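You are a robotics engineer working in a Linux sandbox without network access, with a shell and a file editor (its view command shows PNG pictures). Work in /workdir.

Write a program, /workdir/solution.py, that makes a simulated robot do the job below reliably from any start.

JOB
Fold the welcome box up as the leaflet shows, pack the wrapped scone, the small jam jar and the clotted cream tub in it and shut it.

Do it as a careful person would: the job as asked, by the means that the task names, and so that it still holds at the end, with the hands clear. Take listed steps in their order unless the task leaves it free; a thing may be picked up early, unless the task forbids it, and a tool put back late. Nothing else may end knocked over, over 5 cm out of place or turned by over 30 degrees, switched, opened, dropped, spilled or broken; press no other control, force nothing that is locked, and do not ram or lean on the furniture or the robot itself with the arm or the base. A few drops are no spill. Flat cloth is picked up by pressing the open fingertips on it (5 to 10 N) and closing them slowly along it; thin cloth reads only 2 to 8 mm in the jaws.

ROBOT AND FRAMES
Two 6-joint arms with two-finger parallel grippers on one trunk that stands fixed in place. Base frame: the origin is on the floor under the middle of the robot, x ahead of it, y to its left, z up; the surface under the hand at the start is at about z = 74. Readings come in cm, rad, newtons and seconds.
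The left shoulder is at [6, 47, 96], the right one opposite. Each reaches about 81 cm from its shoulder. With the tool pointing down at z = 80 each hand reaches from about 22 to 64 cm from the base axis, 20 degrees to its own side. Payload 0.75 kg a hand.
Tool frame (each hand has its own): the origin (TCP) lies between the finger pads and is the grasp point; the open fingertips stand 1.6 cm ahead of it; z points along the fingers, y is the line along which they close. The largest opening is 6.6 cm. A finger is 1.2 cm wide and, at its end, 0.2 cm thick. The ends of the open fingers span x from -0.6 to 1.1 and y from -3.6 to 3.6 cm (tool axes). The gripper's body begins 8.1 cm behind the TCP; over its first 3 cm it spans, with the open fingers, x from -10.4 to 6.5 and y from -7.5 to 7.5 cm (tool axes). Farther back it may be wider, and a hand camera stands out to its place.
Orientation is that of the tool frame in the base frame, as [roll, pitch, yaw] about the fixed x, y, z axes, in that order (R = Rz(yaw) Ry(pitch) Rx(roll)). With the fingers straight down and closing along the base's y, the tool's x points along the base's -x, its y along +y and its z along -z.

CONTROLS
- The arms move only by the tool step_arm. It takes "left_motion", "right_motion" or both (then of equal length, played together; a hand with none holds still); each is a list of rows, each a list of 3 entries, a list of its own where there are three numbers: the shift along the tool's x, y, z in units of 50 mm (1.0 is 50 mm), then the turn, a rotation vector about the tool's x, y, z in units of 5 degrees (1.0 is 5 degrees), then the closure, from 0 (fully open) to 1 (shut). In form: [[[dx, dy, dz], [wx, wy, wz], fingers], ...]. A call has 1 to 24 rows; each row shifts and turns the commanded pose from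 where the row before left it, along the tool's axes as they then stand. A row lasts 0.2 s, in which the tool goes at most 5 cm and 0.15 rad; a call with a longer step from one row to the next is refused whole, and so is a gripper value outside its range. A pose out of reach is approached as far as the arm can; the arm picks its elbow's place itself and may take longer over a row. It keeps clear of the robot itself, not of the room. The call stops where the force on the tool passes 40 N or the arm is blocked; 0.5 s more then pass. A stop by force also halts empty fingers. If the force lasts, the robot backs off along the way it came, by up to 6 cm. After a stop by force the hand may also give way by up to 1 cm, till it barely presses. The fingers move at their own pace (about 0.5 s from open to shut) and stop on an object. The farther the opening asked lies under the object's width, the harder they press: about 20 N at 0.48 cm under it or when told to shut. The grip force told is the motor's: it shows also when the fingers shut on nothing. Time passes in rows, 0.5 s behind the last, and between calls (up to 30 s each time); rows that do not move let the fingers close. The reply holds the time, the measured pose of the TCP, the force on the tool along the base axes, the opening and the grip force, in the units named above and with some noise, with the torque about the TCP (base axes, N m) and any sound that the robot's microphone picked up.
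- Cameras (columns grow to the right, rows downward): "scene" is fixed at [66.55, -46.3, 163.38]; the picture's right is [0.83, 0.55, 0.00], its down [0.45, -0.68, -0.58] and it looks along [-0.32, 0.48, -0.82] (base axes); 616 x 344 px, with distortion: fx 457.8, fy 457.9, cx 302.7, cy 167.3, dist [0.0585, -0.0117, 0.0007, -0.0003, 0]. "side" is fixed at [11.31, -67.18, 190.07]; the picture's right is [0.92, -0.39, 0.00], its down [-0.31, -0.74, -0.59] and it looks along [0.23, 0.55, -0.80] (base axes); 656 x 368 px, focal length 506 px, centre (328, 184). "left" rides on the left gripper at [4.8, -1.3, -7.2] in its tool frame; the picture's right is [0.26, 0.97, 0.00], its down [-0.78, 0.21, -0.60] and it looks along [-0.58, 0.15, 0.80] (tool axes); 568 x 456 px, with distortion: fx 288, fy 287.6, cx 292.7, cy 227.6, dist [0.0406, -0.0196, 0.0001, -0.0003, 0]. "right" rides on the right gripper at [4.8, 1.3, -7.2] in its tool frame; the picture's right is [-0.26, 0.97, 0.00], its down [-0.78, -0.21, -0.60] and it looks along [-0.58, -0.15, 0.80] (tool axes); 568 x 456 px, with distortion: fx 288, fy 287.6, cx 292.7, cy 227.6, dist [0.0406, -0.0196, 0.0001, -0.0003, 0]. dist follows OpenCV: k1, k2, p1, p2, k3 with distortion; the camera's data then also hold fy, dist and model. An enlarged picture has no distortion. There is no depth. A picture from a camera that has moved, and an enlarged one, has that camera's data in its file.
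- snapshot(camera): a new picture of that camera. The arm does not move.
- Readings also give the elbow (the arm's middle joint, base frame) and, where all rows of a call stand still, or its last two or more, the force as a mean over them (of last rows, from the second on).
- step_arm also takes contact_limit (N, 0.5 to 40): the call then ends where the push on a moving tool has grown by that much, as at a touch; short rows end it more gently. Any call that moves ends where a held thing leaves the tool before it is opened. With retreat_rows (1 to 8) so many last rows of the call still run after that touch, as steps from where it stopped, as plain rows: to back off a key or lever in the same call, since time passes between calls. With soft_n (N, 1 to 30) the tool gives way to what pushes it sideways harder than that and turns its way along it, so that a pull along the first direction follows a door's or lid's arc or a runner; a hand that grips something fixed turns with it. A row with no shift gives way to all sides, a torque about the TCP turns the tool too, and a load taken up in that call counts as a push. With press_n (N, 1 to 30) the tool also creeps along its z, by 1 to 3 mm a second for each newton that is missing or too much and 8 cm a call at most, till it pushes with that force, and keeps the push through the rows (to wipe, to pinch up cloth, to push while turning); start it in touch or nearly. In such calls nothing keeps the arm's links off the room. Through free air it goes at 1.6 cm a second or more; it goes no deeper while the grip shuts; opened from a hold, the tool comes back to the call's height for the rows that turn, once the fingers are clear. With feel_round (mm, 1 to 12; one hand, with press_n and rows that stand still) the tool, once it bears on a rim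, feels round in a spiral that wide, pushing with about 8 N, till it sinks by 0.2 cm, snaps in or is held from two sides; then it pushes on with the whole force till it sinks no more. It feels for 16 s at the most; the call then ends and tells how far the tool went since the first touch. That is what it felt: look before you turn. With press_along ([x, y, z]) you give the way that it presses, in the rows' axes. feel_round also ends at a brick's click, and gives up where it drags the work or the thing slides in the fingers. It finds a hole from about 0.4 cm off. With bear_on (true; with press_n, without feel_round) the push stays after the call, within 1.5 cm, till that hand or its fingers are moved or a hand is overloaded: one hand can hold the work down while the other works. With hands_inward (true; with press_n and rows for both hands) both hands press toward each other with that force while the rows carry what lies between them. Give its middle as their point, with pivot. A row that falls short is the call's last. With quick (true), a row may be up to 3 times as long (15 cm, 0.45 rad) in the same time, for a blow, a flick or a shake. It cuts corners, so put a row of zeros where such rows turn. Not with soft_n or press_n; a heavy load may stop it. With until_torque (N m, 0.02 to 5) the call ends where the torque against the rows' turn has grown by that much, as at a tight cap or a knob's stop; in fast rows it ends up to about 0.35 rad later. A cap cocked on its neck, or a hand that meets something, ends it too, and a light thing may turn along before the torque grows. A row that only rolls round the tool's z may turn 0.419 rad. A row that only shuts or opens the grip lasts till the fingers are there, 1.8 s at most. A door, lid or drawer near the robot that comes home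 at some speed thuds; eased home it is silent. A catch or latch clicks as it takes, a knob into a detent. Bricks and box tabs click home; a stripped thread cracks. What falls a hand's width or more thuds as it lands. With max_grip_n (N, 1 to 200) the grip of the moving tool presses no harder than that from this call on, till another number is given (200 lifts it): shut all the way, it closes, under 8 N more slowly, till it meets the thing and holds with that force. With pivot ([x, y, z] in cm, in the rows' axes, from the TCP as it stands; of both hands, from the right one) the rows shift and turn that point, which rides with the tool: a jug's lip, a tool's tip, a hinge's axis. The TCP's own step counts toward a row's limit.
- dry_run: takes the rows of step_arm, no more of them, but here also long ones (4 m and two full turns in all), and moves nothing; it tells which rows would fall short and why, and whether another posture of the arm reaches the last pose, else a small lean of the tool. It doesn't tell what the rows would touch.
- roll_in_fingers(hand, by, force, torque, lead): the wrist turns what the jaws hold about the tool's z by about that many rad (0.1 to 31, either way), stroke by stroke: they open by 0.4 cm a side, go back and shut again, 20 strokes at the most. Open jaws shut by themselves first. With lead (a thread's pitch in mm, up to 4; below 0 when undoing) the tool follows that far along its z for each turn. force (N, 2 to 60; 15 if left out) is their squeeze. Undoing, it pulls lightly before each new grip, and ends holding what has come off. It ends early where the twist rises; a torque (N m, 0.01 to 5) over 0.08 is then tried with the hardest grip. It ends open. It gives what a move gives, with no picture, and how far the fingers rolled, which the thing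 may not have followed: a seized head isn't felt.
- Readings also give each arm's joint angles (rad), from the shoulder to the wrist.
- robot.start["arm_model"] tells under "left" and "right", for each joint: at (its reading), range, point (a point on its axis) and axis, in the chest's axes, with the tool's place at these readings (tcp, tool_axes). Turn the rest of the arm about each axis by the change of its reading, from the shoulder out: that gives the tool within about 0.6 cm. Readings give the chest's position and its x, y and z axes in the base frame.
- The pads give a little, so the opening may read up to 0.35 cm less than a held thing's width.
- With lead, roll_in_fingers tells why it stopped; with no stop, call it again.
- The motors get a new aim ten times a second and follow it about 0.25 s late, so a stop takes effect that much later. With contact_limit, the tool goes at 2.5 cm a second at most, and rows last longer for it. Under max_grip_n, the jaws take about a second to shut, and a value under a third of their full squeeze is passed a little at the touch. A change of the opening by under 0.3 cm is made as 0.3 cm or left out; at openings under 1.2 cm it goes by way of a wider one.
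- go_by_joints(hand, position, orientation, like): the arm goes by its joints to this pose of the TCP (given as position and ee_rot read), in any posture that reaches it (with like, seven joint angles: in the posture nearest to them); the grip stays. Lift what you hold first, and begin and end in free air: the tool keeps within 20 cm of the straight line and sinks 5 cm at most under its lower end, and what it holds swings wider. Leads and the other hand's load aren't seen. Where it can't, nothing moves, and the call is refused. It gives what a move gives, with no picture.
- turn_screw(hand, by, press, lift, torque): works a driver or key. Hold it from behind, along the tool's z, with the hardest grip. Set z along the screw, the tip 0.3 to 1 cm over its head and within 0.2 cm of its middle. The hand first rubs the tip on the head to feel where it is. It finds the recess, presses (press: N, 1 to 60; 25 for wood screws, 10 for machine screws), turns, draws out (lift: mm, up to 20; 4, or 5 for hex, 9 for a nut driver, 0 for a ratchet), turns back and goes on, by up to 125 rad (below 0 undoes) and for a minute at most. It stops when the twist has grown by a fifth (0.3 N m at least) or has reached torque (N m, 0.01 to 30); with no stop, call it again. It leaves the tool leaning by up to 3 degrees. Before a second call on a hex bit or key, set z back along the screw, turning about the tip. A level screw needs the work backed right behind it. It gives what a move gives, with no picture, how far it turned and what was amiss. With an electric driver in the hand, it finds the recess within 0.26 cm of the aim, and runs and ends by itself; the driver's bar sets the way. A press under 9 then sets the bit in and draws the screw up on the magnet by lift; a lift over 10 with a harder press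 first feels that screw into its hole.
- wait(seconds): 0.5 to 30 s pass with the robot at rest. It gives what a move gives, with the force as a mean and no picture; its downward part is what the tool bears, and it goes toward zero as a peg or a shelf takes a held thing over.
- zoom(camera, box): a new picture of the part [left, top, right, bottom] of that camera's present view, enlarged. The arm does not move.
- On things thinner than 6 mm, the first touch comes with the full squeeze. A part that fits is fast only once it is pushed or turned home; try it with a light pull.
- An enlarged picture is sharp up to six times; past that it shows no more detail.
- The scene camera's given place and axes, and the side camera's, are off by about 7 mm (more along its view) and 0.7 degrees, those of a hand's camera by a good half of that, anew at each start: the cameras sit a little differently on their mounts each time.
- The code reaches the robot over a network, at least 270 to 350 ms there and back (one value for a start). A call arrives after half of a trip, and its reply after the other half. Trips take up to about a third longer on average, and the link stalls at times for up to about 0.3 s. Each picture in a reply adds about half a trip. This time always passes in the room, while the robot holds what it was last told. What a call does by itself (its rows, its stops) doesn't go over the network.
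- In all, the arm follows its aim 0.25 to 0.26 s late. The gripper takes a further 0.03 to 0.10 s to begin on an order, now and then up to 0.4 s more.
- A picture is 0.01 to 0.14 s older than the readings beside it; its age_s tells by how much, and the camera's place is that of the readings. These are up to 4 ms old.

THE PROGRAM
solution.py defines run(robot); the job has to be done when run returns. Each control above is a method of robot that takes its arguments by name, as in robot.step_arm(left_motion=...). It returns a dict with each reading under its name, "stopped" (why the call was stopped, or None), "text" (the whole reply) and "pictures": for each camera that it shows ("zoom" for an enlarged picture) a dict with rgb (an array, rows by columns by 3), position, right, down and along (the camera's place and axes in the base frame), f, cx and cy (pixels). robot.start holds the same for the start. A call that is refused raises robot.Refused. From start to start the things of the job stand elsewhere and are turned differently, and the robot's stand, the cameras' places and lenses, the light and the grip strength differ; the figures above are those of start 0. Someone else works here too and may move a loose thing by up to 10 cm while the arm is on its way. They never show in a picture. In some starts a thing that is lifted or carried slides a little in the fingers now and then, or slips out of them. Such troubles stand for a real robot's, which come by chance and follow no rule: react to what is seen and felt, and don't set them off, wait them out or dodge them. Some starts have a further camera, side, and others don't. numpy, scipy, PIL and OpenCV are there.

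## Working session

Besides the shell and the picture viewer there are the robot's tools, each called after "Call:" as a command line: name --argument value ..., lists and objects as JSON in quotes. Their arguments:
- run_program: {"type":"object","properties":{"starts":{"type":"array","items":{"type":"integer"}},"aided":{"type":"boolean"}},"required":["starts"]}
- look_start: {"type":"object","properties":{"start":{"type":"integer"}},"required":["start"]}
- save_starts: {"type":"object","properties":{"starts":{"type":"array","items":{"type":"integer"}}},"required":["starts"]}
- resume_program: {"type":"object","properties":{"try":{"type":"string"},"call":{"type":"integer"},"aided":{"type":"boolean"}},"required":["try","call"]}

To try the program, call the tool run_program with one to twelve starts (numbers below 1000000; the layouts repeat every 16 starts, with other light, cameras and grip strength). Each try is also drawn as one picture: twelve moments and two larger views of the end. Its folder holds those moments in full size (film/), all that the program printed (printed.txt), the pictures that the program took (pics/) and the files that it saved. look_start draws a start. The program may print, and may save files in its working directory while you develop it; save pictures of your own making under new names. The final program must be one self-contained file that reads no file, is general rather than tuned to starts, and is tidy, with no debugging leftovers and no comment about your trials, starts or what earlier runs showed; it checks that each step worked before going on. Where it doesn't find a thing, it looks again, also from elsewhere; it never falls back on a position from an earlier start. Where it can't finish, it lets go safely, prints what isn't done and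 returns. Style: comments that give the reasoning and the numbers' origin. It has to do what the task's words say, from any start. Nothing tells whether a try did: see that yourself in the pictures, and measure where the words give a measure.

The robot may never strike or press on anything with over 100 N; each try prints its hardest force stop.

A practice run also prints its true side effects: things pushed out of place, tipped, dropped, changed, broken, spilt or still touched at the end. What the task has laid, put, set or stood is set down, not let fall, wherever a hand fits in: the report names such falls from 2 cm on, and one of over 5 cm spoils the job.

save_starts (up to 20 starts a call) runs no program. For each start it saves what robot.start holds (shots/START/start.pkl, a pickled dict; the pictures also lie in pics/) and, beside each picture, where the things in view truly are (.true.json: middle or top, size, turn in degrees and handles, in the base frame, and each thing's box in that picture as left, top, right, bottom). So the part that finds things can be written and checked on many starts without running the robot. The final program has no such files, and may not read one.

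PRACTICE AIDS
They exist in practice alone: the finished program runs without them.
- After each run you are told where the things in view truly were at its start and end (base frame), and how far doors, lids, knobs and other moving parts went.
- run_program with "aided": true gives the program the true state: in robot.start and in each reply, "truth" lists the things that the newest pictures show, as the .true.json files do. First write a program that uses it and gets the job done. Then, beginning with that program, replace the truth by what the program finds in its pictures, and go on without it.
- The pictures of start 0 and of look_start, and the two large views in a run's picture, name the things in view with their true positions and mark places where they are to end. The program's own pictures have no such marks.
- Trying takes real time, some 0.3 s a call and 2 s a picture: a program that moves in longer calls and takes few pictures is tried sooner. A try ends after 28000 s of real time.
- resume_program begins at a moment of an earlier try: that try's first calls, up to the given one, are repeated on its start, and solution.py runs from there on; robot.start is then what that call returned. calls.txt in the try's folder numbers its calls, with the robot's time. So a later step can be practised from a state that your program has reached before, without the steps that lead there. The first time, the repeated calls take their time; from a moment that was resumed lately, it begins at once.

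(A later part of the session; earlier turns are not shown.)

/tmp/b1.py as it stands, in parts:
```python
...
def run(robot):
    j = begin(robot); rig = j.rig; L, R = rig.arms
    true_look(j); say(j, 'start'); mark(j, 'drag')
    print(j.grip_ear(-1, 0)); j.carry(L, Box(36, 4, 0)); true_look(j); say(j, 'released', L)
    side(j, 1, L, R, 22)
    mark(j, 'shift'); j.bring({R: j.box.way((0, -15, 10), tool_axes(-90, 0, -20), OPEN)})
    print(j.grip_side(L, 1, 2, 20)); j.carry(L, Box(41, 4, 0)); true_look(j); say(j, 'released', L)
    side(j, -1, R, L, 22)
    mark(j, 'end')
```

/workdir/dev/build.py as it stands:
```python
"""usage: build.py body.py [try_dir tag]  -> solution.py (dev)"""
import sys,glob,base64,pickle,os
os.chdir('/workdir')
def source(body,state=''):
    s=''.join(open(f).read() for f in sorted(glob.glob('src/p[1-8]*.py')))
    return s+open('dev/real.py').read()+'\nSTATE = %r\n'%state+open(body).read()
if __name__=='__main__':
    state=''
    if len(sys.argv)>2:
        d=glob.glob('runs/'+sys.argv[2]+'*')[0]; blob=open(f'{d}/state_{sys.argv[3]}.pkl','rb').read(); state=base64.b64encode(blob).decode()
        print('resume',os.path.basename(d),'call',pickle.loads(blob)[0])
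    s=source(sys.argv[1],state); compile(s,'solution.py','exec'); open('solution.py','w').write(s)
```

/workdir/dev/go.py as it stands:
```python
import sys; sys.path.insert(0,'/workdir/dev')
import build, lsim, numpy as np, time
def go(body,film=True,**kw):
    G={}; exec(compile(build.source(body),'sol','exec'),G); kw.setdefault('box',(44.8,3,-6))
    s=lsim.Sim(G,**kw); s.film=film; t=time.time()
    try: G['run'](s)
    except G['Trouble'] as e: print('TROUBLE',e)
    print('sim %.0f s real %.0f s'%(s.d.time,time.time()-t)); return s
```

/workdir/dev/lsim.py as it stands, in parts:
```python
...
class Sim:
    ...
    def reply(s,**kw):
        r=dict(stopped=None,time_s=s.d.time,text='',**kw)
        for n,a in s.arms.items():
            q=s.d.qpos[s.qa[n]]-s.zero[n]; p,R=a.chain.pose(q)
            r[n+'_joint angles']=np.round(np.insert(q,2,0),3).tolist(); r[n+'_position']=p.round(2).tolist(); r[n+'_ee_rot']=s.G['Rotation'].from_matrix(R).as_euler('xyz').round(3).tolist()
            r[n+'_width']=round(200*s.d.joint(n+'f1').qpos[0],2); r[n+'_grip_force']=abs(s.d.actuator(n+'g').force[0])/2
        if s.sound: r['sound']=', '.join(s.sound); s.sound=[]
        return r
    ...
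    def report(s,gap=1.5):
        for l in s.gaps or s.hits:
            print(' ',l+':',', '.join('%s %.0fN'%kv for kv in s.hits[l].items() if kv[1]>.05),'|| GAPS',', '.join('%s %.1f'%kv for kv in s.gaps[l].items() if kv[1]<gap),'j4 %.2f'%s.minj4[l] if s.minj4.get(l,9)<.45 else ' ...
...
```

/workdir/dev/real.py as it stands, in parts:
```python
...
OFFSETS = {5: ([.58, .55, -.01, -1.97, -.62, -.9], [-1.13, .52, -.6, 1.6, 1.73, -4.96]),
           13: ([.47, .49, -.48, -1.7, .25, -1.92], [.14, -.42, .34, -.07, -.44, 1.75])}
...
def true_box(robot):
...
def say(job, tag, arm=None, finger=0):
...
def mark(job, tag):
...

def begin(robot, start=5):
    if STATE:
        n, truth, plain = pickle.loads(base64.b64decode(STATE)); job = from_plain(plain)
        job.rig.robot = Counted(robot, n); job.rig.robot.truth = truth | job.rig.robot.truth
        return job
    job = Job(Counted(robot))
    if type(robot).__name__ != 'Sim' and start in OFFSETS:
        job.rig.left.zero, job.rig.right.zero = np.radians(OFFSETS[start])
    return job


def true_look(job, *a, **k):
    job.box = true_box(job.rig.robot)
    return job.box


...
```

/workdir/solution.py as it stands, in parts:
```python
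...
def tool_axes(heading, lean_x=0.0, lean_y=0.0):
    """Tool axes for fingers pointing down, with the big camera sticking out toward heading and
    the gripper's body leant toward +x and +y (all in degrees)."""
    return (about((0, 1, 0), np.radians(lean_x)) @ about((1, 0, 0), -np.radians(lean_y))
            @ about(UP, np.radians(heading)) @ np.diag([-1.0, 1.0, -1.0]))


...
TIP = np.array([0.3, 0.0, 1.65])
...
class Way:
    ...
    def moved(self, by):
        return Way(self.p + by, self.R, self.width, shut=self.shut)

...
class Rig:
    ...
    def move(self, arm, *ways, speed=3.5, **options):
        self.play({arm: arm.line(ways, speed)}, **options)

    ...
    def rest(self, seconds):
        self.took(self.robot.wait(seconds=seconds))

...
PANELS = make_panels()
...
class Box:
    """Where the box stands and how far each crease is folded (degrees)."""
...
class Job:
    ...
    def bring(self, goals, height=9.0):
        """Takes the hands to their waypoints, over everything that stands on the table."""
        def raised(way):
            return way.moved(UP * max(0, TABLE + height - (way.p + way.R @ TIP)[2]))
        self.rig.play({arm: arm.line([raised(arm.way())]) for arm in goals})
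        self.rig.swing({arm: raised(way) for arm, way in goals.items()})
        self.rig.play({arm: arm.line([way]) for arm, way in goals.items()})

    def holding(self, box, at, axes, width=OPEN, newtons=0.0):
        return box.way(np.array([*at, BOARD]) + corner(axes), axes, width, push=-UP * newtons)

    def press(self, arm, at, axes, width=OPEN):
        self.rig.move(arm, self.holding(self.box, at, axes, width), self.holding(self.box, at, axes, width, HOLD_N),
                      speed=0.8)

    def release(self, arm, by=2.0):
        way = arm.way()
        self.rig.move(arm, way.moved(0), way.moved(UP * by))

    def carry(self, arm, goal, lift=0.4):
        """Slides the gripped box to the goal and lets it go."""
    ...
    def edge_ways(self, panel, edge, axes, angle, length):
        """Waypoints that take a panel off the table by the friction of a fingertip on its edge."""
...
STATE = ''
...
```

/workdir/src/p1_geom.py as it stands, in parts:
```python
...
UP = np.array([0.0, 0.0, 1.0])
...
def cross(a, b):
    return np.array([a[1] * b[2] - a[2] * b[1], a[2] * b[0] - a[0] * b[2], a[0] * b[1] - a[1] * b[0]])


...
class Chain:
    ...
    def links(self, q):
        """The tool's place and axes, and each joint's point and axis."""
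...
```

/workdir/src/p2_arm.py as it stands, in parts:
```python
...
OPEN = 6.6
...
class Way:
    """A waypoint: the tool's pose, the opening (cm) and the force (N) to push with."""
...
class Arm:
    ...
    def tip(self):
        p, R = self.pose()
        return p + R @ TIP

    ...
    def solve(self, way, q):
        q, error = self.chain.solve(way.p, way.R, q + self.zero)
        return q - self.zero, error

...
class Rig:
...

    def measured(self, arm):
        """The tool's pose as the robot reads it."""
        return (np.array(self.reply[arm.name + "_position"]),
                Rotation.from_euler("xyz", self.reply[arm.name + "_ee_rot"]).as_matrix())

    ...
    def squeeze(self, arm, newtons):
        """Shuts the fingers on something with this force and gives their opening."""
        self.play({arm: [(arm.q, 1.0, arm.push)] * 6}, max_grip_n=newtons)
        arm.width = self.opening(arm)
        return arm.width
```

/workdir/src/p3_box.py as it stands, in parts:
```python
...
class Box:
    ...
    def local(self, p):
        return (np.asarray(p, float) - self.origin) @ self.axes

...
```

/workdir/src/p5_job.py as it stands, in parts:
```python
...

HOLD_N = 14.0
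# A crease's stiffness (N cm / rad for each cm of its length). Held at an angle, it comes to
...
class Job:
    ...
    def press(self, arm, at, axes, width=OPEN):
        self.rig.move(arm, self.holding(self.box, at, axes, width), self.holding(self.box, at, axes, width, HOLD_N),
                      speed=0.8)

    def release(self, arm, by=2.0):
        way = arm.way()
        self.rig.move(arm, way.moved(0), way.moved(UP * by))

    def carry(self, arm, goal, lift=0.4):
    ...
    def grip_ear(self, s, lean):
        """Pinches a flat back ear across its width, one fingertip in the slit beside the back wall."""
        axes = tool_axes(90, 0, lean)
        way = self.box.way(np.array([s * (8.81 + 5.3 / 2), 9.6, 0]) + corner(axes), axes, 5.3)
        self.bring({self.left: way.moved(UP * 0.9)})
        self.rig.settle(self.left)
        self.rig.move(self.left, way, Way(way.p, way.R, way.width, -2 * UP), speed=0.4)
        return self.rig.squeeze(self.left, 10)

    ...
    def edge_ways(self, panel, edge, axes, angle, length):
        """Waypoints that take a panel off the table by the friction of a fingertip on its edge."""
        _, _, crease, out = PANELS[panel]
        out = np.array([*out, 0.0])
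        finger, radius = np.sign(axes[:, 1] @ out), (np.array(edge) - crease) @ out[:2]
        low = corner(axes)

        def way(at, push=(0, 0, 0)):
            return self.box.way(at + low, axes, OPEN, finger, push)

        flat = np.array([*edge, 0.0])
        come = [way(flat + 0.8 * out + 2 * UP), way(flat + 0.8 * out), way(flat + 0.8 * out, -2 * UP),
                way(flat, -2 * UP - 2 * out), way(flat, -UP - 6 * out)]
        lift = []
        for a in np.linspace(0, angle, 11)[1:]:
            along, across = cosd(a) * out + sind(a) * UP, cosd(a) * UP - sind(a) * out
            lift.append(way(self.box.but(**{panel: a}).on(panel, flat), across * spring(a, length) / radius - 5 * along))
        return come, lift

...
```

Call:
run_program --starts '[5]' --aided true

```text
start 5: the program crashed; ended at 27 s after 12 calls; force stops 0; side effects: none; picture: runs/026_start5/film.png
truly, at the start (base frame, cm): welcome box middle [44.8, 3.0, 74.1], turned -6.0 degrees; wrapped scone middle [61.6, -16.2, 75.5], turned 135.0 degrees; welcome box inside top [44.8, 3.2, 74.3], turned -6.0 degrees; small jam jar middle [44.7, -21.6, 75.6], turned 63.0 degrees; clotted cream tub middle [38.3, -30.2, 75.3], turned -17.0 degrees; welcome box left side middle [33.6, 4.3, 74.1], turned to -0.0 degrees (shut 90.0, open 0.0); welcome box left back ear middle [34.8, 15.0, 74.1], turned to 0.0 degrees (shut 90.0, open 0.0); welcome box back wall middle [46.0, 13.8, 74.1], turned to -0.0 degrees (shut 90.0, open 0.0); welcome box left front ear middle [32.4, -6.4, 74.1], turned to -0.0 degrees (shut 90.0, open 0.0); welcome box front wall middle [43.6, -7.7, 74.1], turned to -0.0 degrees (shut 90.0, open 0.0); welcome box inner wall middle [43.0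, -13.6, 74.1], turned to -0.0 degrees (shut 90.0, open 0.0); welcome box left lid wing middle [37.0, 25.5, 74.1], turned to 0.0 degrees (shut 90.0, open 0.0); welcome box wall top middle [43.3, -10.7, 74.1], turned to -0.0 degrees (shut 90.0, open 0.0); welcome box lid middle [47.2, 24.0, 74.1], turned to 0.0 degrees (shut 90.0, open 0.0); welcome box right side middle [56.1, 1.8, 74.1], turned to -0.0 degrees (shut 90.0, open 0.0); welcome box right back ear middle [57.2, 12.5, 74.1], turned to 0.0 degrees (shut 90.0, open 0.0)
truly, at the end (base frame, cm): welcome box middle [44.8, 3.1, 74.2], turned -6.0 degrees; wrapped scone middle [61.6, -16.2, 75.5], turned 135.0 degrees; welcome box inside top [44.8, 3.2, 74.3], turned -6.0 degrees; small jam jar middle [44.7, -21.6, 75.6], turned 63.0 degrees; clotted cream tub middle [38.3, -30.2, 75.3], turned -17.0 degrees; welcome box left back ear middle [34.7, 15.0, 74.2], turned to 0.0 degrees (shut 90.0, open 0.0); welcome box left side middle [33.6, 4.3, 74.2], turned to -0.0 degrees (shut 90.0, open 0.0); welcome box left lid wing middle [37.0, 25.5, 74.2], turned to 0.0 degrees (shut 90.0, open 0.0); welcome box back wall middle [46.0, 13.8, 74.2], turned to -0.0 degrees (shut 90.0, open 0.0); welcome box left front ear middle [32.4, -6.4, 74.2], turned to 0.0 degrees (shut 90.0, open 0.0); welcome box lid middle [47.1, 24.1, 74.2], turned to 0.0 degrees (shut 90.0, open 0.0); welcome box front wall middle [43.6, -7.7, 74.2], turned to -0.0 degrees (shut 90.0, open 0.0); welcome box inner wall middle [43.0, -13.6, 74.2], turned to -0.0 degrees (shut 90.0, open 0.0); welcome box wall top middle [43.3, -10.7, 74.2], turned to -0.0 degrees (shut 90.0, open 0.0); welcome box lid flap middle [48.2, 33.8, 74.2], turned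 to -0.0 degrees (shut 90.0, open 0.0); welcome box right back ear middle [57.2, 12.5, 74.2], turned to 0.0 degrees (shut 90.0, open 0.0)
truly, parts that move: welcome box left side turns from 90 (shut) to 0 (open) degrees: -0 at the start, -0 to -0 on the way, -0 at the end; welcome box left back ear turns from 90 (shut) to 0 (open) degrees: 0 at the start, 0 to 0 on the way, 0 at the end; welcome box back wall turns from 90 (shut) to 0 (open) degrees: -0 at the start, -0 to -0 on the way, -0 at the end; welcome box left front ear turns from 90 (shut) to 0 (open) degrees: -0 at the start, -0 to -0 on the way, 0 at the end; welcome box front wall turns from 90 (shut) to 0 (open) degrees: -0 at the start, -0 to -0 on the way, -0 at the end; welcome box inner wall turns from 90 (shut) to 0 (open) degrees: -0 at the start, -0 to -0 on the way, -0 at the end; welcome box left lid wing turns from 90 (shut) to 0 (open) degrees: 0 at the start, 0 to 0 on the way, 0 at the end; welcome box wall top turns from 90 (shut) to 0 (open) degrees: -0 at the start, -0 to -0 on the way, -0 at the end
start  box(44.8 3.0 -6.2 t0) 
[drag call 0 t=0]
4.34
released tip[-20.86, 8.2, 3.31] F[1, -2, -6] w4.90 box(44.8 3.1 -6.1 t0) 
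[far call 11 t=25]
Traceback (most recent call last):
  File "solution.py", line 640, in run
    side(j, 1, L, R, 22)
    ~~~~^^^^^^^^^^^^^^^^
  File "solution.py", line 621, in side
    j.bring({H: j.holding(j.box, (-2 * s, 2 * H.side), hx).moved(2 * UP), A: come[0]})
    ~~~~~~~^^^^^^^^^^^^^^^^^^^^^^^^^^^^^^^^^^^^^^^^^^^^^^^^^^^^^^^^^^^^^^^^^^^^^^^^^^^
  File "solution.py", line 424, in bring
    self.rig.swing({arm: raised(way) for arm, way in goals.items()})
    ~~~~~~~~~~~~~~^^^^^^^^^^^^^^^^^^^^^^^^^^^^^^^^^^^^^^^^^^^^^^^^^^
  File "solution.py", line 283, in swing
    self.play({arm: arm.swing(way) for arm, way in goals.items()})
                    ~~~~~~~~~^^^^^
  File "solution.py", line 219, in swing
    raise Trouble(f"the {self.name} hand cannot reach {np.round(way.p).tolist()}")
<run_path>.Trouble: the left hand cannot reach [57.0, 5.0, 84.0]
```

```bash
cd /workdir; python3 - <<'E'
s=open('src/p5_job.py').read()
s=s.replace("Way(way.p, way.R, way.width, -2 * UP), speed=0.4)","Way(way.p, way.R, way.width, -4.5 * UP), speed=0.4)")
s=s.replace("way(flat + 0.8 * out, -2 * UP),\n                way(flat, -2 * UP - 2 * out), way(flat, -UP - 6 * out)]","way(flat + 0.8 * out, -4.5 * UP),\n                way(flat, -4 * UP - 3 * out), way(flat, -3 * UP - 7 * out)]")
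s=s.replace("        return self.rig.squeeze(self.left, 10)","        say(self, 'down', self.left)\n        return self.rig.squeeze(self.left, 10)")
open('src/p5_job.py','w').write(s)
s=open('/tmp/b1.py').read()
s=s.replace("print(j.grip_ear(-1, 0)); j.carry","j.grip_ear(-1, 0); say(j, 'grip', L); j.carry")
open('/tmp/b1.py','w').write(s)
E
python3 dev/build.py /tmp/b1.py
```

```text
(no output)
```

Call:
run_program --starts '[5]' --aided true

```text
start 5: the program crashed; ended at 88 s after 46 calls; force stops 0; side effects: cream tea box is still touched; picture: runs/027_start5/film.png
truly, at the start (base frame, cm): welcome box middle [44.8, 3.0, 74.1], turned -6.0 degrees; wrapped scone middle [61.6, -16.2, 75.5], turned 135.0 degrees; welcome box inside top [44.8, 3.2, 74.3], turned -6.0 degrees; small jam jar middle [44.7, -21.6, 75.6], turned 63.0 degrees; clotted cream tub middle [38.3, -30.2, 75.3], turned -17.0 degrees; welcome box left side middle [33.6, 4.3, 74.1], turned to -0.0 degrees (shut 90.0, open 0.0); welcome box left back ear middle [34.8, 15.0, 74.1], turned to 0.0 degrees (shut 90.0, open 0.0); welcome box back wall middle [46.0, 13.8, 74.1], turned to -0.0 degrees (shut 90.0, open 0.0); welcome box left front ear middle [32.4, -6.4, 74.1], turned to -0.0 degrees (shut 90.0, open 0.0); welcome box front wall middle [43.6, -7.7, 74.1], turned to -0.0 degrees (shut 90.0, open 0.0); welcome box inner wall middle [43.0, -13.6, 74.1], turned to -0.0 degrees (shut 90.0, open 0.0); welcome box left lid wing middle [37.0, 25.5, 74.1], turned to 0.0 degrees (shut 90.0, open 0.0); welcome box wall top middle [43.3, -10.7, 74.1], turned to -0.0 degrees (shut 90.0, open 0.0); welcome box lid middle [47.2, 24.0, 74.1], turned to 0.0 degrees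 (shut 90.0, open 0.0); welcome box right side middle [56.1, 1.8, 74.1], turned to -0.0 degrees (shut 90.0, open 0.0); welcome box right back ear middle [57.2, 12.5, 74.1], turned to 0.0 degrees (shut 90.0, open 0.0)
truly, at the end (base frame, cm): welcome box middle [36.4, 3.6, 74.1], turned 0.0 degrees; wrapped scone middle [61.6, -16.2, 75.5], turned 135.0 degrees; welcome box inside top [36.4, 3.8, 74.3], turned 0.0 degrees; small jam jar middle [44.7, -21.6, 75.6], turned 63.0 degrees; clotted cream tub middle [38.3, -30.2, 75.3], turned -17.0 degrees; welcome box left side middle [25.1, 3.6, 74.2], turned to 0.2 degrees (shut 90.0, open 0.0); welcome box back wall middle [36.4, 14.5, 74.1], turned to 0.0 degrees (shut 90.0, open 0.0); welcome box left front ear middle [25.2, -7.2, 74.2], turned to 0.4 degrees (shut 90.0, open 0.0); welcome box right side middle [47.7, 3.7, 74.2], turned to 1.8 degrees (shut 90.0, open 0.0); welcome box right back ear middle [47.7, 14.4, 74.2], turned to 0.0 degrees (shut 90.0, open 0.0); welcome box front wall middle [36.5, -7.2, 74.2], turned to 0.1 degrees (shut 90.0, open 0.0); welcome box left back ear middle [25.1, 14.3, 74.2], turned to 0.0 degrees (shut 90.0, open 0.0); welcome box wall top middle [36.5, -10.2, 74.2], turned to 0.0 degrees (shut 90.0, open 0.0); welcome box right front ear middle [47.8, -7.1, 74.2], turned to 0.3 degrees (shut 90.0, open 0.0); welcome box inner wall middle [36.5, -13.1, 74.2], turned to 0.0 degrees (shut 90.0, open 0.0); welcome box lid middle [36.3, 24.8, 74.2], turned to -0.0 degrees (shut 90.0, open 0.0)
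truly, parts that move: welcome box left side turns from 90 (shut) to 0 (open) degrees: -0 at the start, -1.7 to 0.2 on the way, 0.2 at the end; welcome box left back ear turns from 90 (shut) to 0 (open) degrees: 0 at the start, -1.5 to 0 on the way, 0 at the end; welcome box back wall turns from 90 (shut) to 0 (open) degrees: -0 at the start, -1.2 to -0 on the way, 0 at the end; welcome box left front ear turns from 90 (shut) to 0 (open) degrees: -0 at the start, -0 to 0.4 on the way, 0.4 at the end; welcome box front wall turns from 90 (shut) to 0 (open) degrees: -0 at the start, -0 to 0.1 on the way, 0.1 at the end; welcome box inner wall turns from 90 (shut) to 0 (open) degrees: -0 at the start, -0 to -0 on the way, 0 at the end; welcome box left lid wing turns from 90 (shut) to 0 (open) degrees: 0 at the start, 0 to 0 on the way, 0 at the end; welcome box wall top turns from 90 (shut) to 0 (open) degrees: -0 at the start, -0 to -0 on the way, 0 at the end
start  box(44.8 3.0 -6.2 t0) 
[drag call 0 t=0]
down tip[-11.32, 9.61, -0.06] F[-5, 4, 10] w5.22 box(44.8 3.0 -6.2 t0) 
grip tip[-11.35, 9.66, -0.33] F[-3, 3, 10] w4.68 box(44.8 3.1 -6.2 t0) 
released tip[-11.69, 9.66, 3.31] F[-1, 2, -6] w5.28 box(36.5 3.7 0.0 t0) 
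[far call 11 t=21]
held tip[-2.08, -1.99, 0.36] F[6, 9, 26] w6.60 box(36.5 3.7 0.0 t0) 
down tip[14.7, 2.72, -0.3] F[-4, 3, 13] w6.55 box(36.5 3.7 0.0 t0) 
in tip[13.76, 2.7, -0.24] F[24, -2, 6] w6.61 box(36.5 3.7 0.0 t0) 
lift tip[13.69, 2.68, 0.81] F[21, -4, -8] w6.60 box(36.5 3.7 0.2 t0) fs=12
lift tip[13.7, 2.58, 1.45] F[23, -5, -8] w6.60 box(36.4 3.7 0.2 t0) fs=17
lift tip[11.41, 1.08, 1.75] F[9, -8, -5] w6.58 box(36.4 3.7 0.2 t0) fs=2
lift tip[11.31, 1.07, 2.36] F[15, -11, -6] w6.58 box(36.4 3.7 0.2 t0) fs=2
lift tip[10.97, 1.09, 3.03] F[13, -11, -6] w6.58 box(36.4 3.6 0.2 t0) fs=2
rest tip[10.93, 1.12, 3.09] F[12, -9, -6] w6.58 box(36.4 3.6 0.2 t0) fs=2
under tip[14.97, 2.4, 0.41] F[-12, 9, 4] w6.58 box(36.4 3.6 0.2 t0) fs=2
sweep tip[11.17, 1.39, 3.06] F[15, -11, -6] w6.58 box(36.4 3.6 0.2 t0) fs=2
sweep tip[8.08, 1.09, 4.63] F[13, -10, -5] w6.58 box(36.4 3.6 0.2 t0) fs=2
sweep tip[4.64, 1.39, 3.13] F[12, -10, -5] w6.58 box(36.4 3.6 0.2 t0) fs=2
sweep tip[2.91, 2.53, 0.5] F[3, -2, 4] w6.58 box(36.4 3.6 0.1 t0) fs=2
rest tip[2.72, 2.72, 0.24] F[1, 1, 4] w6.58 box(36.4 3.6 0.0 t0) fs=2
done  box(36.4 3.6 0.2 t0) fs=2
[shift call 31 t=63]
0.0
released tip[16.74, 2.89, 2.75] F[18, -13, -5] w0.60 box(36.4 3.6 0.2 t0) fs=2
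[near call 41 t=79]
held tip[1.77, 2.06, 0.2] F[5, -1, 35] w6.58 box(36.4 3.6 0.2 t0) fs=2
Traceback (most recent call last):
  File "solution.py", line 644, in run
    side(j, -1, R, L, 22)
    ~~~~^^^^^^^^^^^^^^^^^
  File "solution.py", line 624, in side
    rig.move(A, *come[1:3], speed=0.6); say(j, 'down', A, f)
    ~~~~~~~~^^^^^^^^^^^^^^^^^^^^^^^^^^
  File "solution.py", line 280, in move
    self.play({arm: arm.line(ways, speed)}, **options)
    ~~~~~~~~~^^^^^^^^^^^^^^^^^^^^^^^^^^^^^^^^^^^^^^^^^
  File "solution.py", line 277, in play
    raise Stopped(f"{short[0]}: {reply[short[0]]}")
<run_path>.Stopped: right hand out of reach, approached as far as the arm can: row 2 (row 2: the arm would meet the robot's body; short by 0.4 cm and 0.0 rad)
```

```bash
cd /workdir
cat > /tmp/b1.py <<'E'
def test(j, name, edge, A, sx, H, at, hx, length, angle, speed):
    rig = j.rig; f = np.sign(sx[:2, 1] @ PANELS[name][3]); true_look(j)
    come, lift = j.edge_ways(name, edge, sx, angle, length)
    j.bring({H: j.holding(j.box, at, hx).moved(2 * UP), A: come[0]})
    j.press(H, at, hx)
    rig.move(A, *come[1:], speed=0.6); say(j, 'in', A, f)
    rig.move(A, *lift[1::2], speed=speed); say(j, 'lift', A, f)
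    for k in range(3):
        rig.rest(0.5); say(j, 'rest', A, f)
    rig.move(A, lift[-1].moved(j.box.axes[:, :2] @ PANELS[name][3] * 2 + UP), speed=1.0)
    j.release(H); say(j, 'done')

def run(robot):
    j = begin(robot); rig = j.rig; L, R = rig.arms
    true_look(j); j.grip_ear(-1, 0); j.carry(L, Box(41, 2, 0)); true_look(j); mark(j, 'flat')
    j.box.origin[2] -= 0.3
    test(j, 'near side', (-13.78, -4), R, tool_axes(-90, -7, 0), L, (2, 2), tool_axes(90, 0, 33), 15.6, 45, 3)
    test(j, 'front', (0, -19.12), R, tool_axes(0, 0, -7), L, (0, 2), tool_axes(90, 0, 25), 8, 30, 3)
    test(j, 'lid', (0, 33.1), L, tool_axes(0, 0, 7), R, (0, 2), tool_axes(-90, 0, -25), 8, 20, 3)
    mark(j, 'end')
E
python3 - <<'E'
s=open('/workdir/dev/real.py').read()
s=s.replace("""    job.box = true_box(job.rig.robot)
""","""    job.box = true_box(job.rig.robot)
""").replace("""        job.rig.left.zero, job.rig.right.zero = np.radians(OFFSETS[start])
""","""        job.rig.left.zero, job.rig.right.zero = np.radians(OFFSETS[start])
""").replace("""def begin(robot, start=5):
""","""def begin(robot, start=5):
    if type(robot).__name__ != 'Sim': TIP[2] = 1.35
""")
open('/workdir/dev/real.py','w').write(s)
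E
sed -i '/origin\[2\] -= 0.3/d' /tmp/b1.py; python3 -c "
import sys; sys.path.insert(0,'dev')
from go import *
s=go('/tmp/b1.py'); s.report()" | cut -c1-400 | tail -22; python3 dev/build.py /tmp/b1.py
```

```text
down tip[-11.51, 9.58, 0.01] F[0, 0, 0] w5.29 box(44.8 3.0 -6.0 ) 
in tip[-13.78, -4.14, 0.04] F[0, 0, 0] w6.64 box(41.0 2.0 0.1 ) 
lift tip[-12.8, -4.12, 3.18] F[0, 0, 0] w6.63 box(41.0 2.0 0.1 ) ns=37
rest tip[-12.71, -4.15, 3.28] F[0, 0, 0] w6.63 box(41.0 2.0 0.1 ) ns=38
rest tip[-12.63, -4.13, 3.35] F[0, 0, 0] w6.63 box(41.0 2.0 0.1 ) ns=38
rest tip[-12.56, -4.15, 3.4] F[0, 0, 0] w6.63 box(41.0 2.0 0.2 ) ns=39
done  box(41.0 2.0 0.2 ) ns=14
in tip[-0.16, -19.1, 0.06] F[0, 0, 0] w6.64 box(41.0 2.0 0.1 ) ns=14
lift tip[-0.16, -17.41, 5.36] F[0, 0, 0] w6.62 box(41.0 2.0 0.1 ) front=15 top=15 inner=14 ns=14
rest tip[-0.19, -17.38, 5.36] F[0, 0, 0] w6.62 box(41.0 2.0 0.1 ) front=15 top=16 inner=14 ns=14
rest tip[-0.19, -17.38, 5.36] F[0, 0, 0] w6.62 box(41.0 2.0 0.1 ) front=15 top=16 inner=14 ns=14 fs=1
rest tip[-0.22, -17.35, 5.36] F[0, 0, 0] w6.62 box(41.0 2.0 0.1 ) front=14 top=16 inner=15 ns=14 fs=1
done  box(41.0 2.0 0.1 ) front=2 top=3 inner=2 ns=14
in tip[-0.09, 33.1, 0.0] F[0, 0, 0] w6.64 box(41.0 2.0 0.1 ) front=2 top=3 inner=3 ns=14
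lift tip[-0.08, 32.06, 6.66] F[0, 0, 0] w6.63 box(41.0 2.0 0.1 ) front=2 top=3 inner=3 back=4 lid=14 flap=5 ns=14 fs=1
rest tip[-0.08, 32.06, 6.66] F[0, 0, 0] w6.63 box(41.0 2.0 0.1 ) front=2 top=3 inner=3 back=4 lid=14 flap=5 ns=14 fs=1
rest tip[-0.08, 32.06, 6.66] F[0, 0, 0] w6.63 box(41.0 2.0 0.1 ) front=2 top=3 inner=3 back=4 lid=14 flap=5 ns=14 fs=1
rest tip[-0.08, 32.07, 6.66] F[0, 0, 0] w6.63 box(41.0 2.0 0.1 ) front=2 top=3 inner=3 back=4 lid=14 flap=5 ns=14 fs=1
done  box(41.0 2.0 0.1 ) front=2 top=3 inner=3 ns=14
sim 54 s real 4 s
  start: left finger-1 | table 14N, left finger1 | table 6N, left finger1 | near back ear 6N, left finger-1 | near back ear 6N || GAPS  
  flat: base | left finger1 4N, base | left finger-1 6N, right finger-1 | table 12N, near side | right finger-1 5N, inner | right finger-1 4N, base | right finger1 5N, base | right finger-1 4N, left finger1 | table 8N, flap | left finger1 4N || GAPS  
```

Call:
run_program --starts '[5]' --aided true

```text
start 5: the program crashed; ended at 32 s after 16 calls; force stops 1, the hardest at 40 N; side effects: cream tea box is still touched; picture: runs/028_start5/film.png
truly, at the start (base frame, cm): welcome box middle [44.8, 3.0, 74.1], turned -6.0 degrees; wrapped scone middle [61.6, -16.2, 75.5], turned 135.0 degrees; welcome box inside top [44.8, 3.2, 74.3], turned -6.0 degrees; small jam jar middle [44.7, -21.6, 75.6], turned 63.0 degrees; clotted cream tub middle [38.3, -30.2, 75.3], turned -17.0 degrees; welcome box left side middle [33.6, 4.3, 74.1], turned to -0.0 degrees (shut 90.0, open 0.0); welcome box left back ear middle [34.8, 15.0, 74.1], turned to 0.0 degrees (shut 90.0, open 0.0); welcome box back wall middle [46.0, 13.8, 74.1], turned to -0.0 degrees (shut 90.0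, open 0.0); welcome box left front ear middle [32.4, -6.4, 74.1], turned to -0.0 degrees (shut 90.0, open 0.0); welcome box front wall middle [43.6, -7.7, 74.1], turned to -0.0 degrees (shut 90.0, open 0.0); welcome box inner wall middle [43.0, -13.6, 74.1], turned to -0.0 degrees (shut 90.0, open 0.0); welcome box left lid wing middle [37.0, 25.5, 74.1], turned to 0.0 degrees (shut 90.0, open 0.0); welcome box wall top middle [43.3, -10.7, 74.1], turned to -0.0 degrees (shut 90.0, open 0.0); welcome box lid middle [47.2, 24.0, 74.1], turned to 0.0 degrees (shut 90.0, open 0.0); welcome box right side middle [56.1, 1.8, 74.1], turned to -0.0 degrees (shut 90.0, open 0.0); welcome box right back ear middle [57.2, 12.5, 74.1], turned to 0.0 degrees (shut 90.0, open 0.0)
truly, at the end (base frame, cm): welcome box middle [42.0, 2.7, 74.1], turned 4.0 degrees; wrapped scone middle [61.6, -16.2, 75.5], turned 135.0 degrees; welcome box inside top [42.0, 2.8, 74.3], turned 4.0 degrees; small jam jar middle [44.7, -21.6, 75.6], turned 63.0 degrees; clotted cream tub middle [38.3, -30.2, 75.3], turned -17.0 degrees; welcome box left side middle [30.7, 1.8, 74.2], turned to 1.3 degrees (shut 90.0, open 0.0); welcome box left front ear middle [31.5, -8.9, 74.2], turned to 0.2 degrees (shut 90.0, open 0.0); welcome box back wall middle [41.2, 13.5, 74.1], turned to 0.0 degrees (shut 90.0, open 0.0); welcome box right side middle [53.3, 3.5, 74.2], turned to 0.0 degrees (shut 90.0, open 0.0); welcome box right back ear middle [52.5, 14.2, 74.2], turned to 0.1 degrees (shut 90.0, open 0.0); welcome box front wall middle [42.8, -8.1, 74.2], turned to 0.1 degrees (shut 90.0, open 0.0); welcome box wall top middle [43.0, -11.1, 74.2], turned to 0.0 degrees (shut 90.0, open 0.0); welcome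 box left back ear middle [30.0, 12.6, 74.2], turned to 0.2 degrees (shut 90.0, open 0.0); welcome box right front ear middle [54.0, -7.3, 74.2], turned to 0.2 degrees (shut 90.0, open 0.0); welcome box inner wall middle [43.2, -14.1, 74.2], turned to 0.0 degrees (shut 90.0, open 0.0); welcome box lid middle [40.5, 23.7, 74.1], turned to -0.0 degrees (shut 90.0, open 0.0)
truly, parts that move: welcome box left side turns from 90 (shut) to 0 (open) degrees: -0 at the start, -1.1 to 1.3 on the way, 1.3 at the end; welcome box left back ear turns from 90 (shut) to 0 (open) degrees: 0 at the start, -0.9 to 0.2 on the way, 0.2 at the end; welcome box back wall turns from 90 (shut) to 0 (open) degrees: -0 at the start, -0.5 to -0 on the way, 0 at the end; welcome box left front ear turns from 90 (shut) to 0 (open) degrees: -0 at the start, -0 to 0.2 on the way, 0.2 at the end; welcome box front wall turns from 90 (shut) to 0 (open) degrees: -0 at the start, -0 to 0.1 on the way, 0.1 at the end; welcome box inner wall turns from 90 (shut) to 0 (open) degrees: -0 at the start, -0 to -0 on the way, 0 at the end; welcome box left lid wing turns from 90 (shut) to 0 (open) degrees: 0 at the start, 0 to 0 on the way, 0 at the end; welcome box wall top turns from 90 (shut) to 0 (open) degrees: -0 at the start, -0 to -0 on the way, 0 at the end
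down tip[-11.42, 9.48, -0.02] F[-5, 4, 13] w5.17 box(44.8 3.0 -6.2 t0) 
[flat call 11 t=21]
   STOP stopped in row 10 (left hand): the force on the tool passed its limit at 40 N (the readings are from after the stop); the commanded pose is now the measured one
Traceback (most recent call last):
  File "solution.py", line 633, in run
    test(j, 'near side', (-13.78, -4), R, tool_axes(-90, -7, 0), L, (2, 2), tool_axes(90, 0, 33), 15.6, 45, 3)
    ~~~~^^^^^^^^^^^^^^^^^^^^^^^^^^^^^^^^^^^^^^^^^^^^^^^^^^^^^^^^^^^^^^^^^^^^^^^^^^^^^^^^^^^^^^^^^^^^^^^^^^^^^^
  File "solution.py", line 623, in test
    rig.move(A, *come[1:], speed=0.6); say(j, 'in', A, f)
    ~~~~~~~~^^^^^^^^^^^^^^^^^^^^^^^^^
  File "solution.py", line 280, in move
    self.play({arm: arm.line(ways, speed)}, **options)
    ~~~~~~~~~^^^^^^^^^^^^^^^^^^^^^^^^^^^^^^^^^^^^^^^^^
  File "solution.py", line 273, in play
    raise Stopped(reply["stopped"])
<run_path>.Stopped: stopped in row 10 (left hand): the force on the tool passed its limit at 40 N (the readings are from after the stop); the commanded pose is now the measured one
```

```bash
cd /workdir; python3 - <<'E'
s=open('src/p5_job.py').read()
s=s.replace("HOLD_N = 14.0","HOLD_N = 10.0")
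s=s.replace("""                      speed=0.8)

    def release""","""                      speed=0.8)
        # The robot stops at a reading of 40 N, of which the joints' friction may be half.
        newtons = HOLD_N + np.clip(27 - np.linalg.norm(self.rig.force(arm)), -5, 5)
        self.rig.move(arm, self.holding(self.box, at, axes, width, newtons))

    def release""")
s=s.replace("way(flat, -4 * UP - 3 * out), way(flat, -3 * UP - 7 * out)]","way(flat, -4 * UP - 2 * out), way(flat, -3 * UP - 4.5 * out)]").replace("/ radius - 5 * along))","/ radius - 4 * along))")
s=s.replace("        say(self, 'down', self.left)\n","")
open('src/p5_job.py','w').write(s)
s=open('src/p2_arm.py').read()
s=s.replace("    def measured(self, arm):",'''    def force(self, arm):
        return np.array(self.reply[arm.name + "_wrist_force"])

    def measured(self, arm):''')
open('src/p2_arm.py','w').write(s)
s=open('dev/lsim.py').read()
s=s.replace("            r[n+'_width']=","""            _,_,pts,axs=a.chain.links(q); J=np.vstack([np.cross(axs,p-pts).T,axs.T]); r[n+'_wrist_force']=(-np.linalg.solve(J.T,100*s.d.actuator_force[s.ca[n]]-s.G['STIFFNESS']*0)[:3]).round(1).tolist()
            r[n+'_width']=""")
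open('dev/lsim.py','w').write(s)
s=open('/tmp/b1.py').read()
s=s.replace("j.press(H, at, hx)","j.press(H, at, hx); say(j, 'held', H)").replace("true_look(j); j.grip_ear(-1, 0); j.carry(L, Box(41, 2, 0)); true_look(j); mark(j, 'flat')","if not STATE: true_look(j); j.grip_ear(-1, 0); j.carry(L, Box(41, 2, 0)); true_look(j); mark(j, 'flat')")
open('/tmp/b1.py','w').write(s)
E
python3 -c "
import sys; sys.path.insert(0,'dev')
from go import *
s=go('/tmp/b1.py')" | grep -A1 held; python3 dev/build.py /tmp/b1.py 028 flat
```

```text
held tip[2.15, 2.19, 0.54] F[1, 0, 18] w6.60 box(40.9 2.0 -0.2 ) 
in tip[-13.8, -4.16, 0.04] F[-6, -3, 0] w6.63 box(41.0 2.0 0.1 ) 
--
held tip[-0.15, 1.96, 0.5] F[1, -1, 18] w6.60 box(41.0 2.0 0.1 ) ns=3
in tip[-0.2, -19.11, 0.04] F[-3, -7, 0] w6.63 box(41.0 2.0 0.1 ) ns=3
--
held tip[-0.1, 2.01, 0.48] F[1, 1, 19] w6.60 box(41.0 2.0 0.1 ) front=3 top=2 inner=2 ns=3
in tip[-0.11, 33.11, 0.04] F[-3, 6, 0] w6.63 box(41.0 2.0 0.1 ) front=3 top=2 inner=2 ns=3
resume 028_start5 call 11
```

Call:
resume_program --try "028_start5" --call 11 --aided true

```text
start 5: the program crashed; ended at 33 s after 6 calls; force stops 1, the hardest at 40 N; side effects: cream tea box is still touched; picture: runs/029_start5/film.png
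truly, at the start (base frame, cm): welcome box middle [44.8, 3.0, 74.1], turned -6.0 degrees; wrapped scone middle [61.6, -16.2, 75.5], turned 135.0 degrees; welcome box inside top [44.8, 3.2, 74.3], turned -6.0 degrees; small jam jar middle [44.7, -21.6, 75.6], turned 63.0 degrees; clotted cream tub middle [38.3, -30.2, 75.3], turned -17.0 degrees; welcome box left side middle [33.6, 4.3, 74.1], turned to -0.0 degrees (shut 90.0, open 0.0); welcome box left back ear middle [34.8, 15.0, 74.1], turned to 0.0 degrees (shut 90.0, open 0.0); welcome box back wall middle [46.0, 13.8, 74.1], turned to -0.0 degrees (shut 90.0, open 0.0); welcome box left front ear middle [32.4, -6.4, 74.1], turned to -0.0 degrees (shut 90.0, open 0.0); welcome box front wall middle [43.6, -7.7, 74.1], turned to -0.0 degrees (shut 90.0, open 0.0); welcome box inner wall middle [43.0, -13.6, 74.1], turned to -0.0 degrees (shut 90.0, open 0.0); welcome box left lid wing middle [37.0, 25.5, 74.1], turned to 0.0 degrees (shut 90.0, open 0.0); welcome box wall top middle [43.3, -10.7, 74.1], turned to -0.0 degrees (shut 90.0, open 0.0); welcome box lid middle [47.2, 24.0, 74.1], turned to 0.0 degrees (shut 90.0, open 0.0); welcome box right side middle [56.1, 1.8, 74.1], turned to -0.0 degrees (shut 90.0, open 0.0); welcome box right back ear middle [57.2, 12.5, 74.1], turned to 0.0 degrees (shut 90.0, open 0.0)
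truly, at the end (base frame, cm): welcome box middle [41.4, 2.3, 74.1], turned 1.0 degrees; wrapped scone middle [61.6, -16.2, 75.5], turned 135.0 degrees; welcome box inside top [41.4, 2.5, 74.3], turned 1.0 degrees; small jam jar middle [44.7, -21.6, 75.6], turned 63.0 degrees; clotted cream tub middle [38.3, -30.2, 75.3], turned -17.0 degrees; welcome box left side middle [30.1, 2.1, 74.2], turned to 0.0 degrees (shut 90.0, open 0.0); welcome box left front ear middle [30.3, -8.7, 74.2], turned to 0.2 degrees (shut 90.0, open 0.0); welcome box back wall middle [41.2, 13.1, 74.1], turned to 0.0 degrees (shut 90.0, open 0.0); welcome box right side middle [52.7, 2.5, 74.2], turned to 0.0 degrees (shut 90.0, open 0.0); welcome box right back ear middle [52.5, 13.2, 74.2], turned to 0.0 degrees (shut 90.0, open 0.0); welcome box front wall middle [41.6, -8.5, 74.2], turned to 0.1 degrees (shut 90.0, open 0.0); welcome box wall top middle [41.6, -11.5, 74.2], turned to -0.0 degrees (shut 90.0, open 0.0); welcome box left back ear middle [29.9, 12.8, 74.2], turned to 0.2 degrees (shut 90.0, open 0.0); welcome box inner wall middle [41.7, -14.5, 74.2], turned to 0.0 degrees (shut 90.0, open 0.0); welcome box right front ear middle [52.9, -8.3, 74.2], turned to 0.2 degrees (shut 90.0, open 0.0); welcome box lid middle [41.0, 23.4, 74.1], turned to -0.0 degrees (shut 90.0, open 0.0)
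truly, parts that move: welcome box left side turns from 90 (shut) to 0 (open) degrees: -0 at the start, -1.1 to 0.1 on the way, 0 at the end; welcome box left back ear turns from 90 (shut) to 0 (open) degrees: 0 at the start, -0.9 to 0.2 on the way, 0.2 at the end; welcome box back wall turns from 90 (shut) to 0 (open) degrees: -0 at the start, -0.5 to -0 on the way, 0 at the end; welcome box left front ear turns from 90 (shut) to 0 (open) degrees: -0 at the start, -0 to 0.2 on the way, 0.2 at the end; welcome box front wall turns from 90 (shut) to 0 (open) degrees: -0 at the start, -0 to 0.1 on the way, 0.1 at the end; welcome box inner wall turns from 90 (shut) to 0 (open) degrees: -0 at the start, -0 to -0 on the way, 0 at the end; welcome box left lid wing turns from 90 (shut) to 0 (open) degrees: 0 at the start, 0 to 0 on the way, 0 at the end; welcome box wall top turns from 90 (shut) to 0 (open) degrees: -0 at the start, -0 to -0 on the way, -0 at the end
held tip[1.94, 1.89, 0.43] F[3, -5, 31] w6.59 box(41.1 2.1 0.0 t0) 
   STOP stopped in row 9 (left hand): the force on the tool passed its limit at 40 N (the readings are from after the stop); the commanded pose is now the measured one
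Traceback (most recent call last):
  File "solution.py", line 638, in run
    test(j, 'near side', (-13.78, -4), R, tool_axes(-90, -7, 0), L, (2, 2), tool_axes(90, 0, 33), 15.6, 45, 3)
    ~~~~^^^^^^^^^^^^^^^^^^^^^^^^^^^^^^^^^^^^^^^^^^^^^^^^^^^^^^^^^^^^^^^^^^^^^^^^^^^^^^^^^^^^^^^^^^^^^^^^^^^^^^
  File "solution.py", line 628, in test
    rig.move(A, *come[1:], speed=0.6); say(j, 'in', A, f)
    ~~~~~~~~^^^^^^^^^^^^^^^^^^^^^^^^^
  File "solution.py", line 283, in move
    self.play({arm: arm.line(ways, speed)}, **options)
    ~~~~~~~~~^^^^^^^^^^^^^^^^^^^^^^^^^^^^^^^^^^^^^^^^^
  File "solution.py", line 276, in play
    raise Stopped(reply["stopped"])
<run_path>.Stopped: stopped in row 9 (left hand): the force on the tool passed its limit at 40 N (the readings are from after the stop); the commanded pose is now the measured one
```

```bash
cd /workdir; cat > /tmp/b2.py <<'E'
def log(j, arm, tag, out):
    p, R, pts, axs = arm.chain.links(arm.read); r = j.rig.reply
    F = np.array(r[arm.name + '_wrist_force']); T = 100 * np.array(r[arm.name + '_torque'])
    tau = -(np.cross(axs, p - pts) @ F + axs @ T)
    out.append((arm.name, arm.command - arm.read, tau)); return '%s F%s e%s tau%s' % (tag, F.round().astype(int).tolist(), (1000 * (arm.command - arm.read)).round().astype(int).tolist(), tau.round().astype(int).tolist())
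def run(robot):
    j = begin(robot); rig = j.rig; L, R = rig.arms; out = []
    hx = tool_axes(90, 0, 33); sx = tool_axes(-90, -7, 0); at = (2, 2)
    come, lift = j.edge_ways('near side', (-13.78, -4), sx, 45, 15.6)
    j.bring({L: j.holding(j.box, at, hx).moved(2 * UP), R: come[0]}); print(log(j, L, 'air', out))
    for n in (0, 3, 6, 9):
        rig.move(L, j.holding(j.box, at, hx, OPEN, n), speed=0.8); print(log(j, L, n, out), L.tip().round(2))
    try:
        for w in come[1:] + lift[:4]:
            rig.move(R, w, speed=0.6); print(log(j, R, 'R', out), j.box.local(R.tip()).round(2)); print('    ', log(j, L, 'L', out), L.tip().round(2))
    except Stopped: pass
    say(j, 'end')
    E = np.array([o[1] for o in out]); T = np.array([o[2] for o in out])
    print([np.polyfit(E[:, k], T[:, k], 1).round(1).tolist() for k in range(6)])
E
python3 dev/build.py /tmp/b2.py 028 flat
```

```text
resume 028_start5 call 11
```

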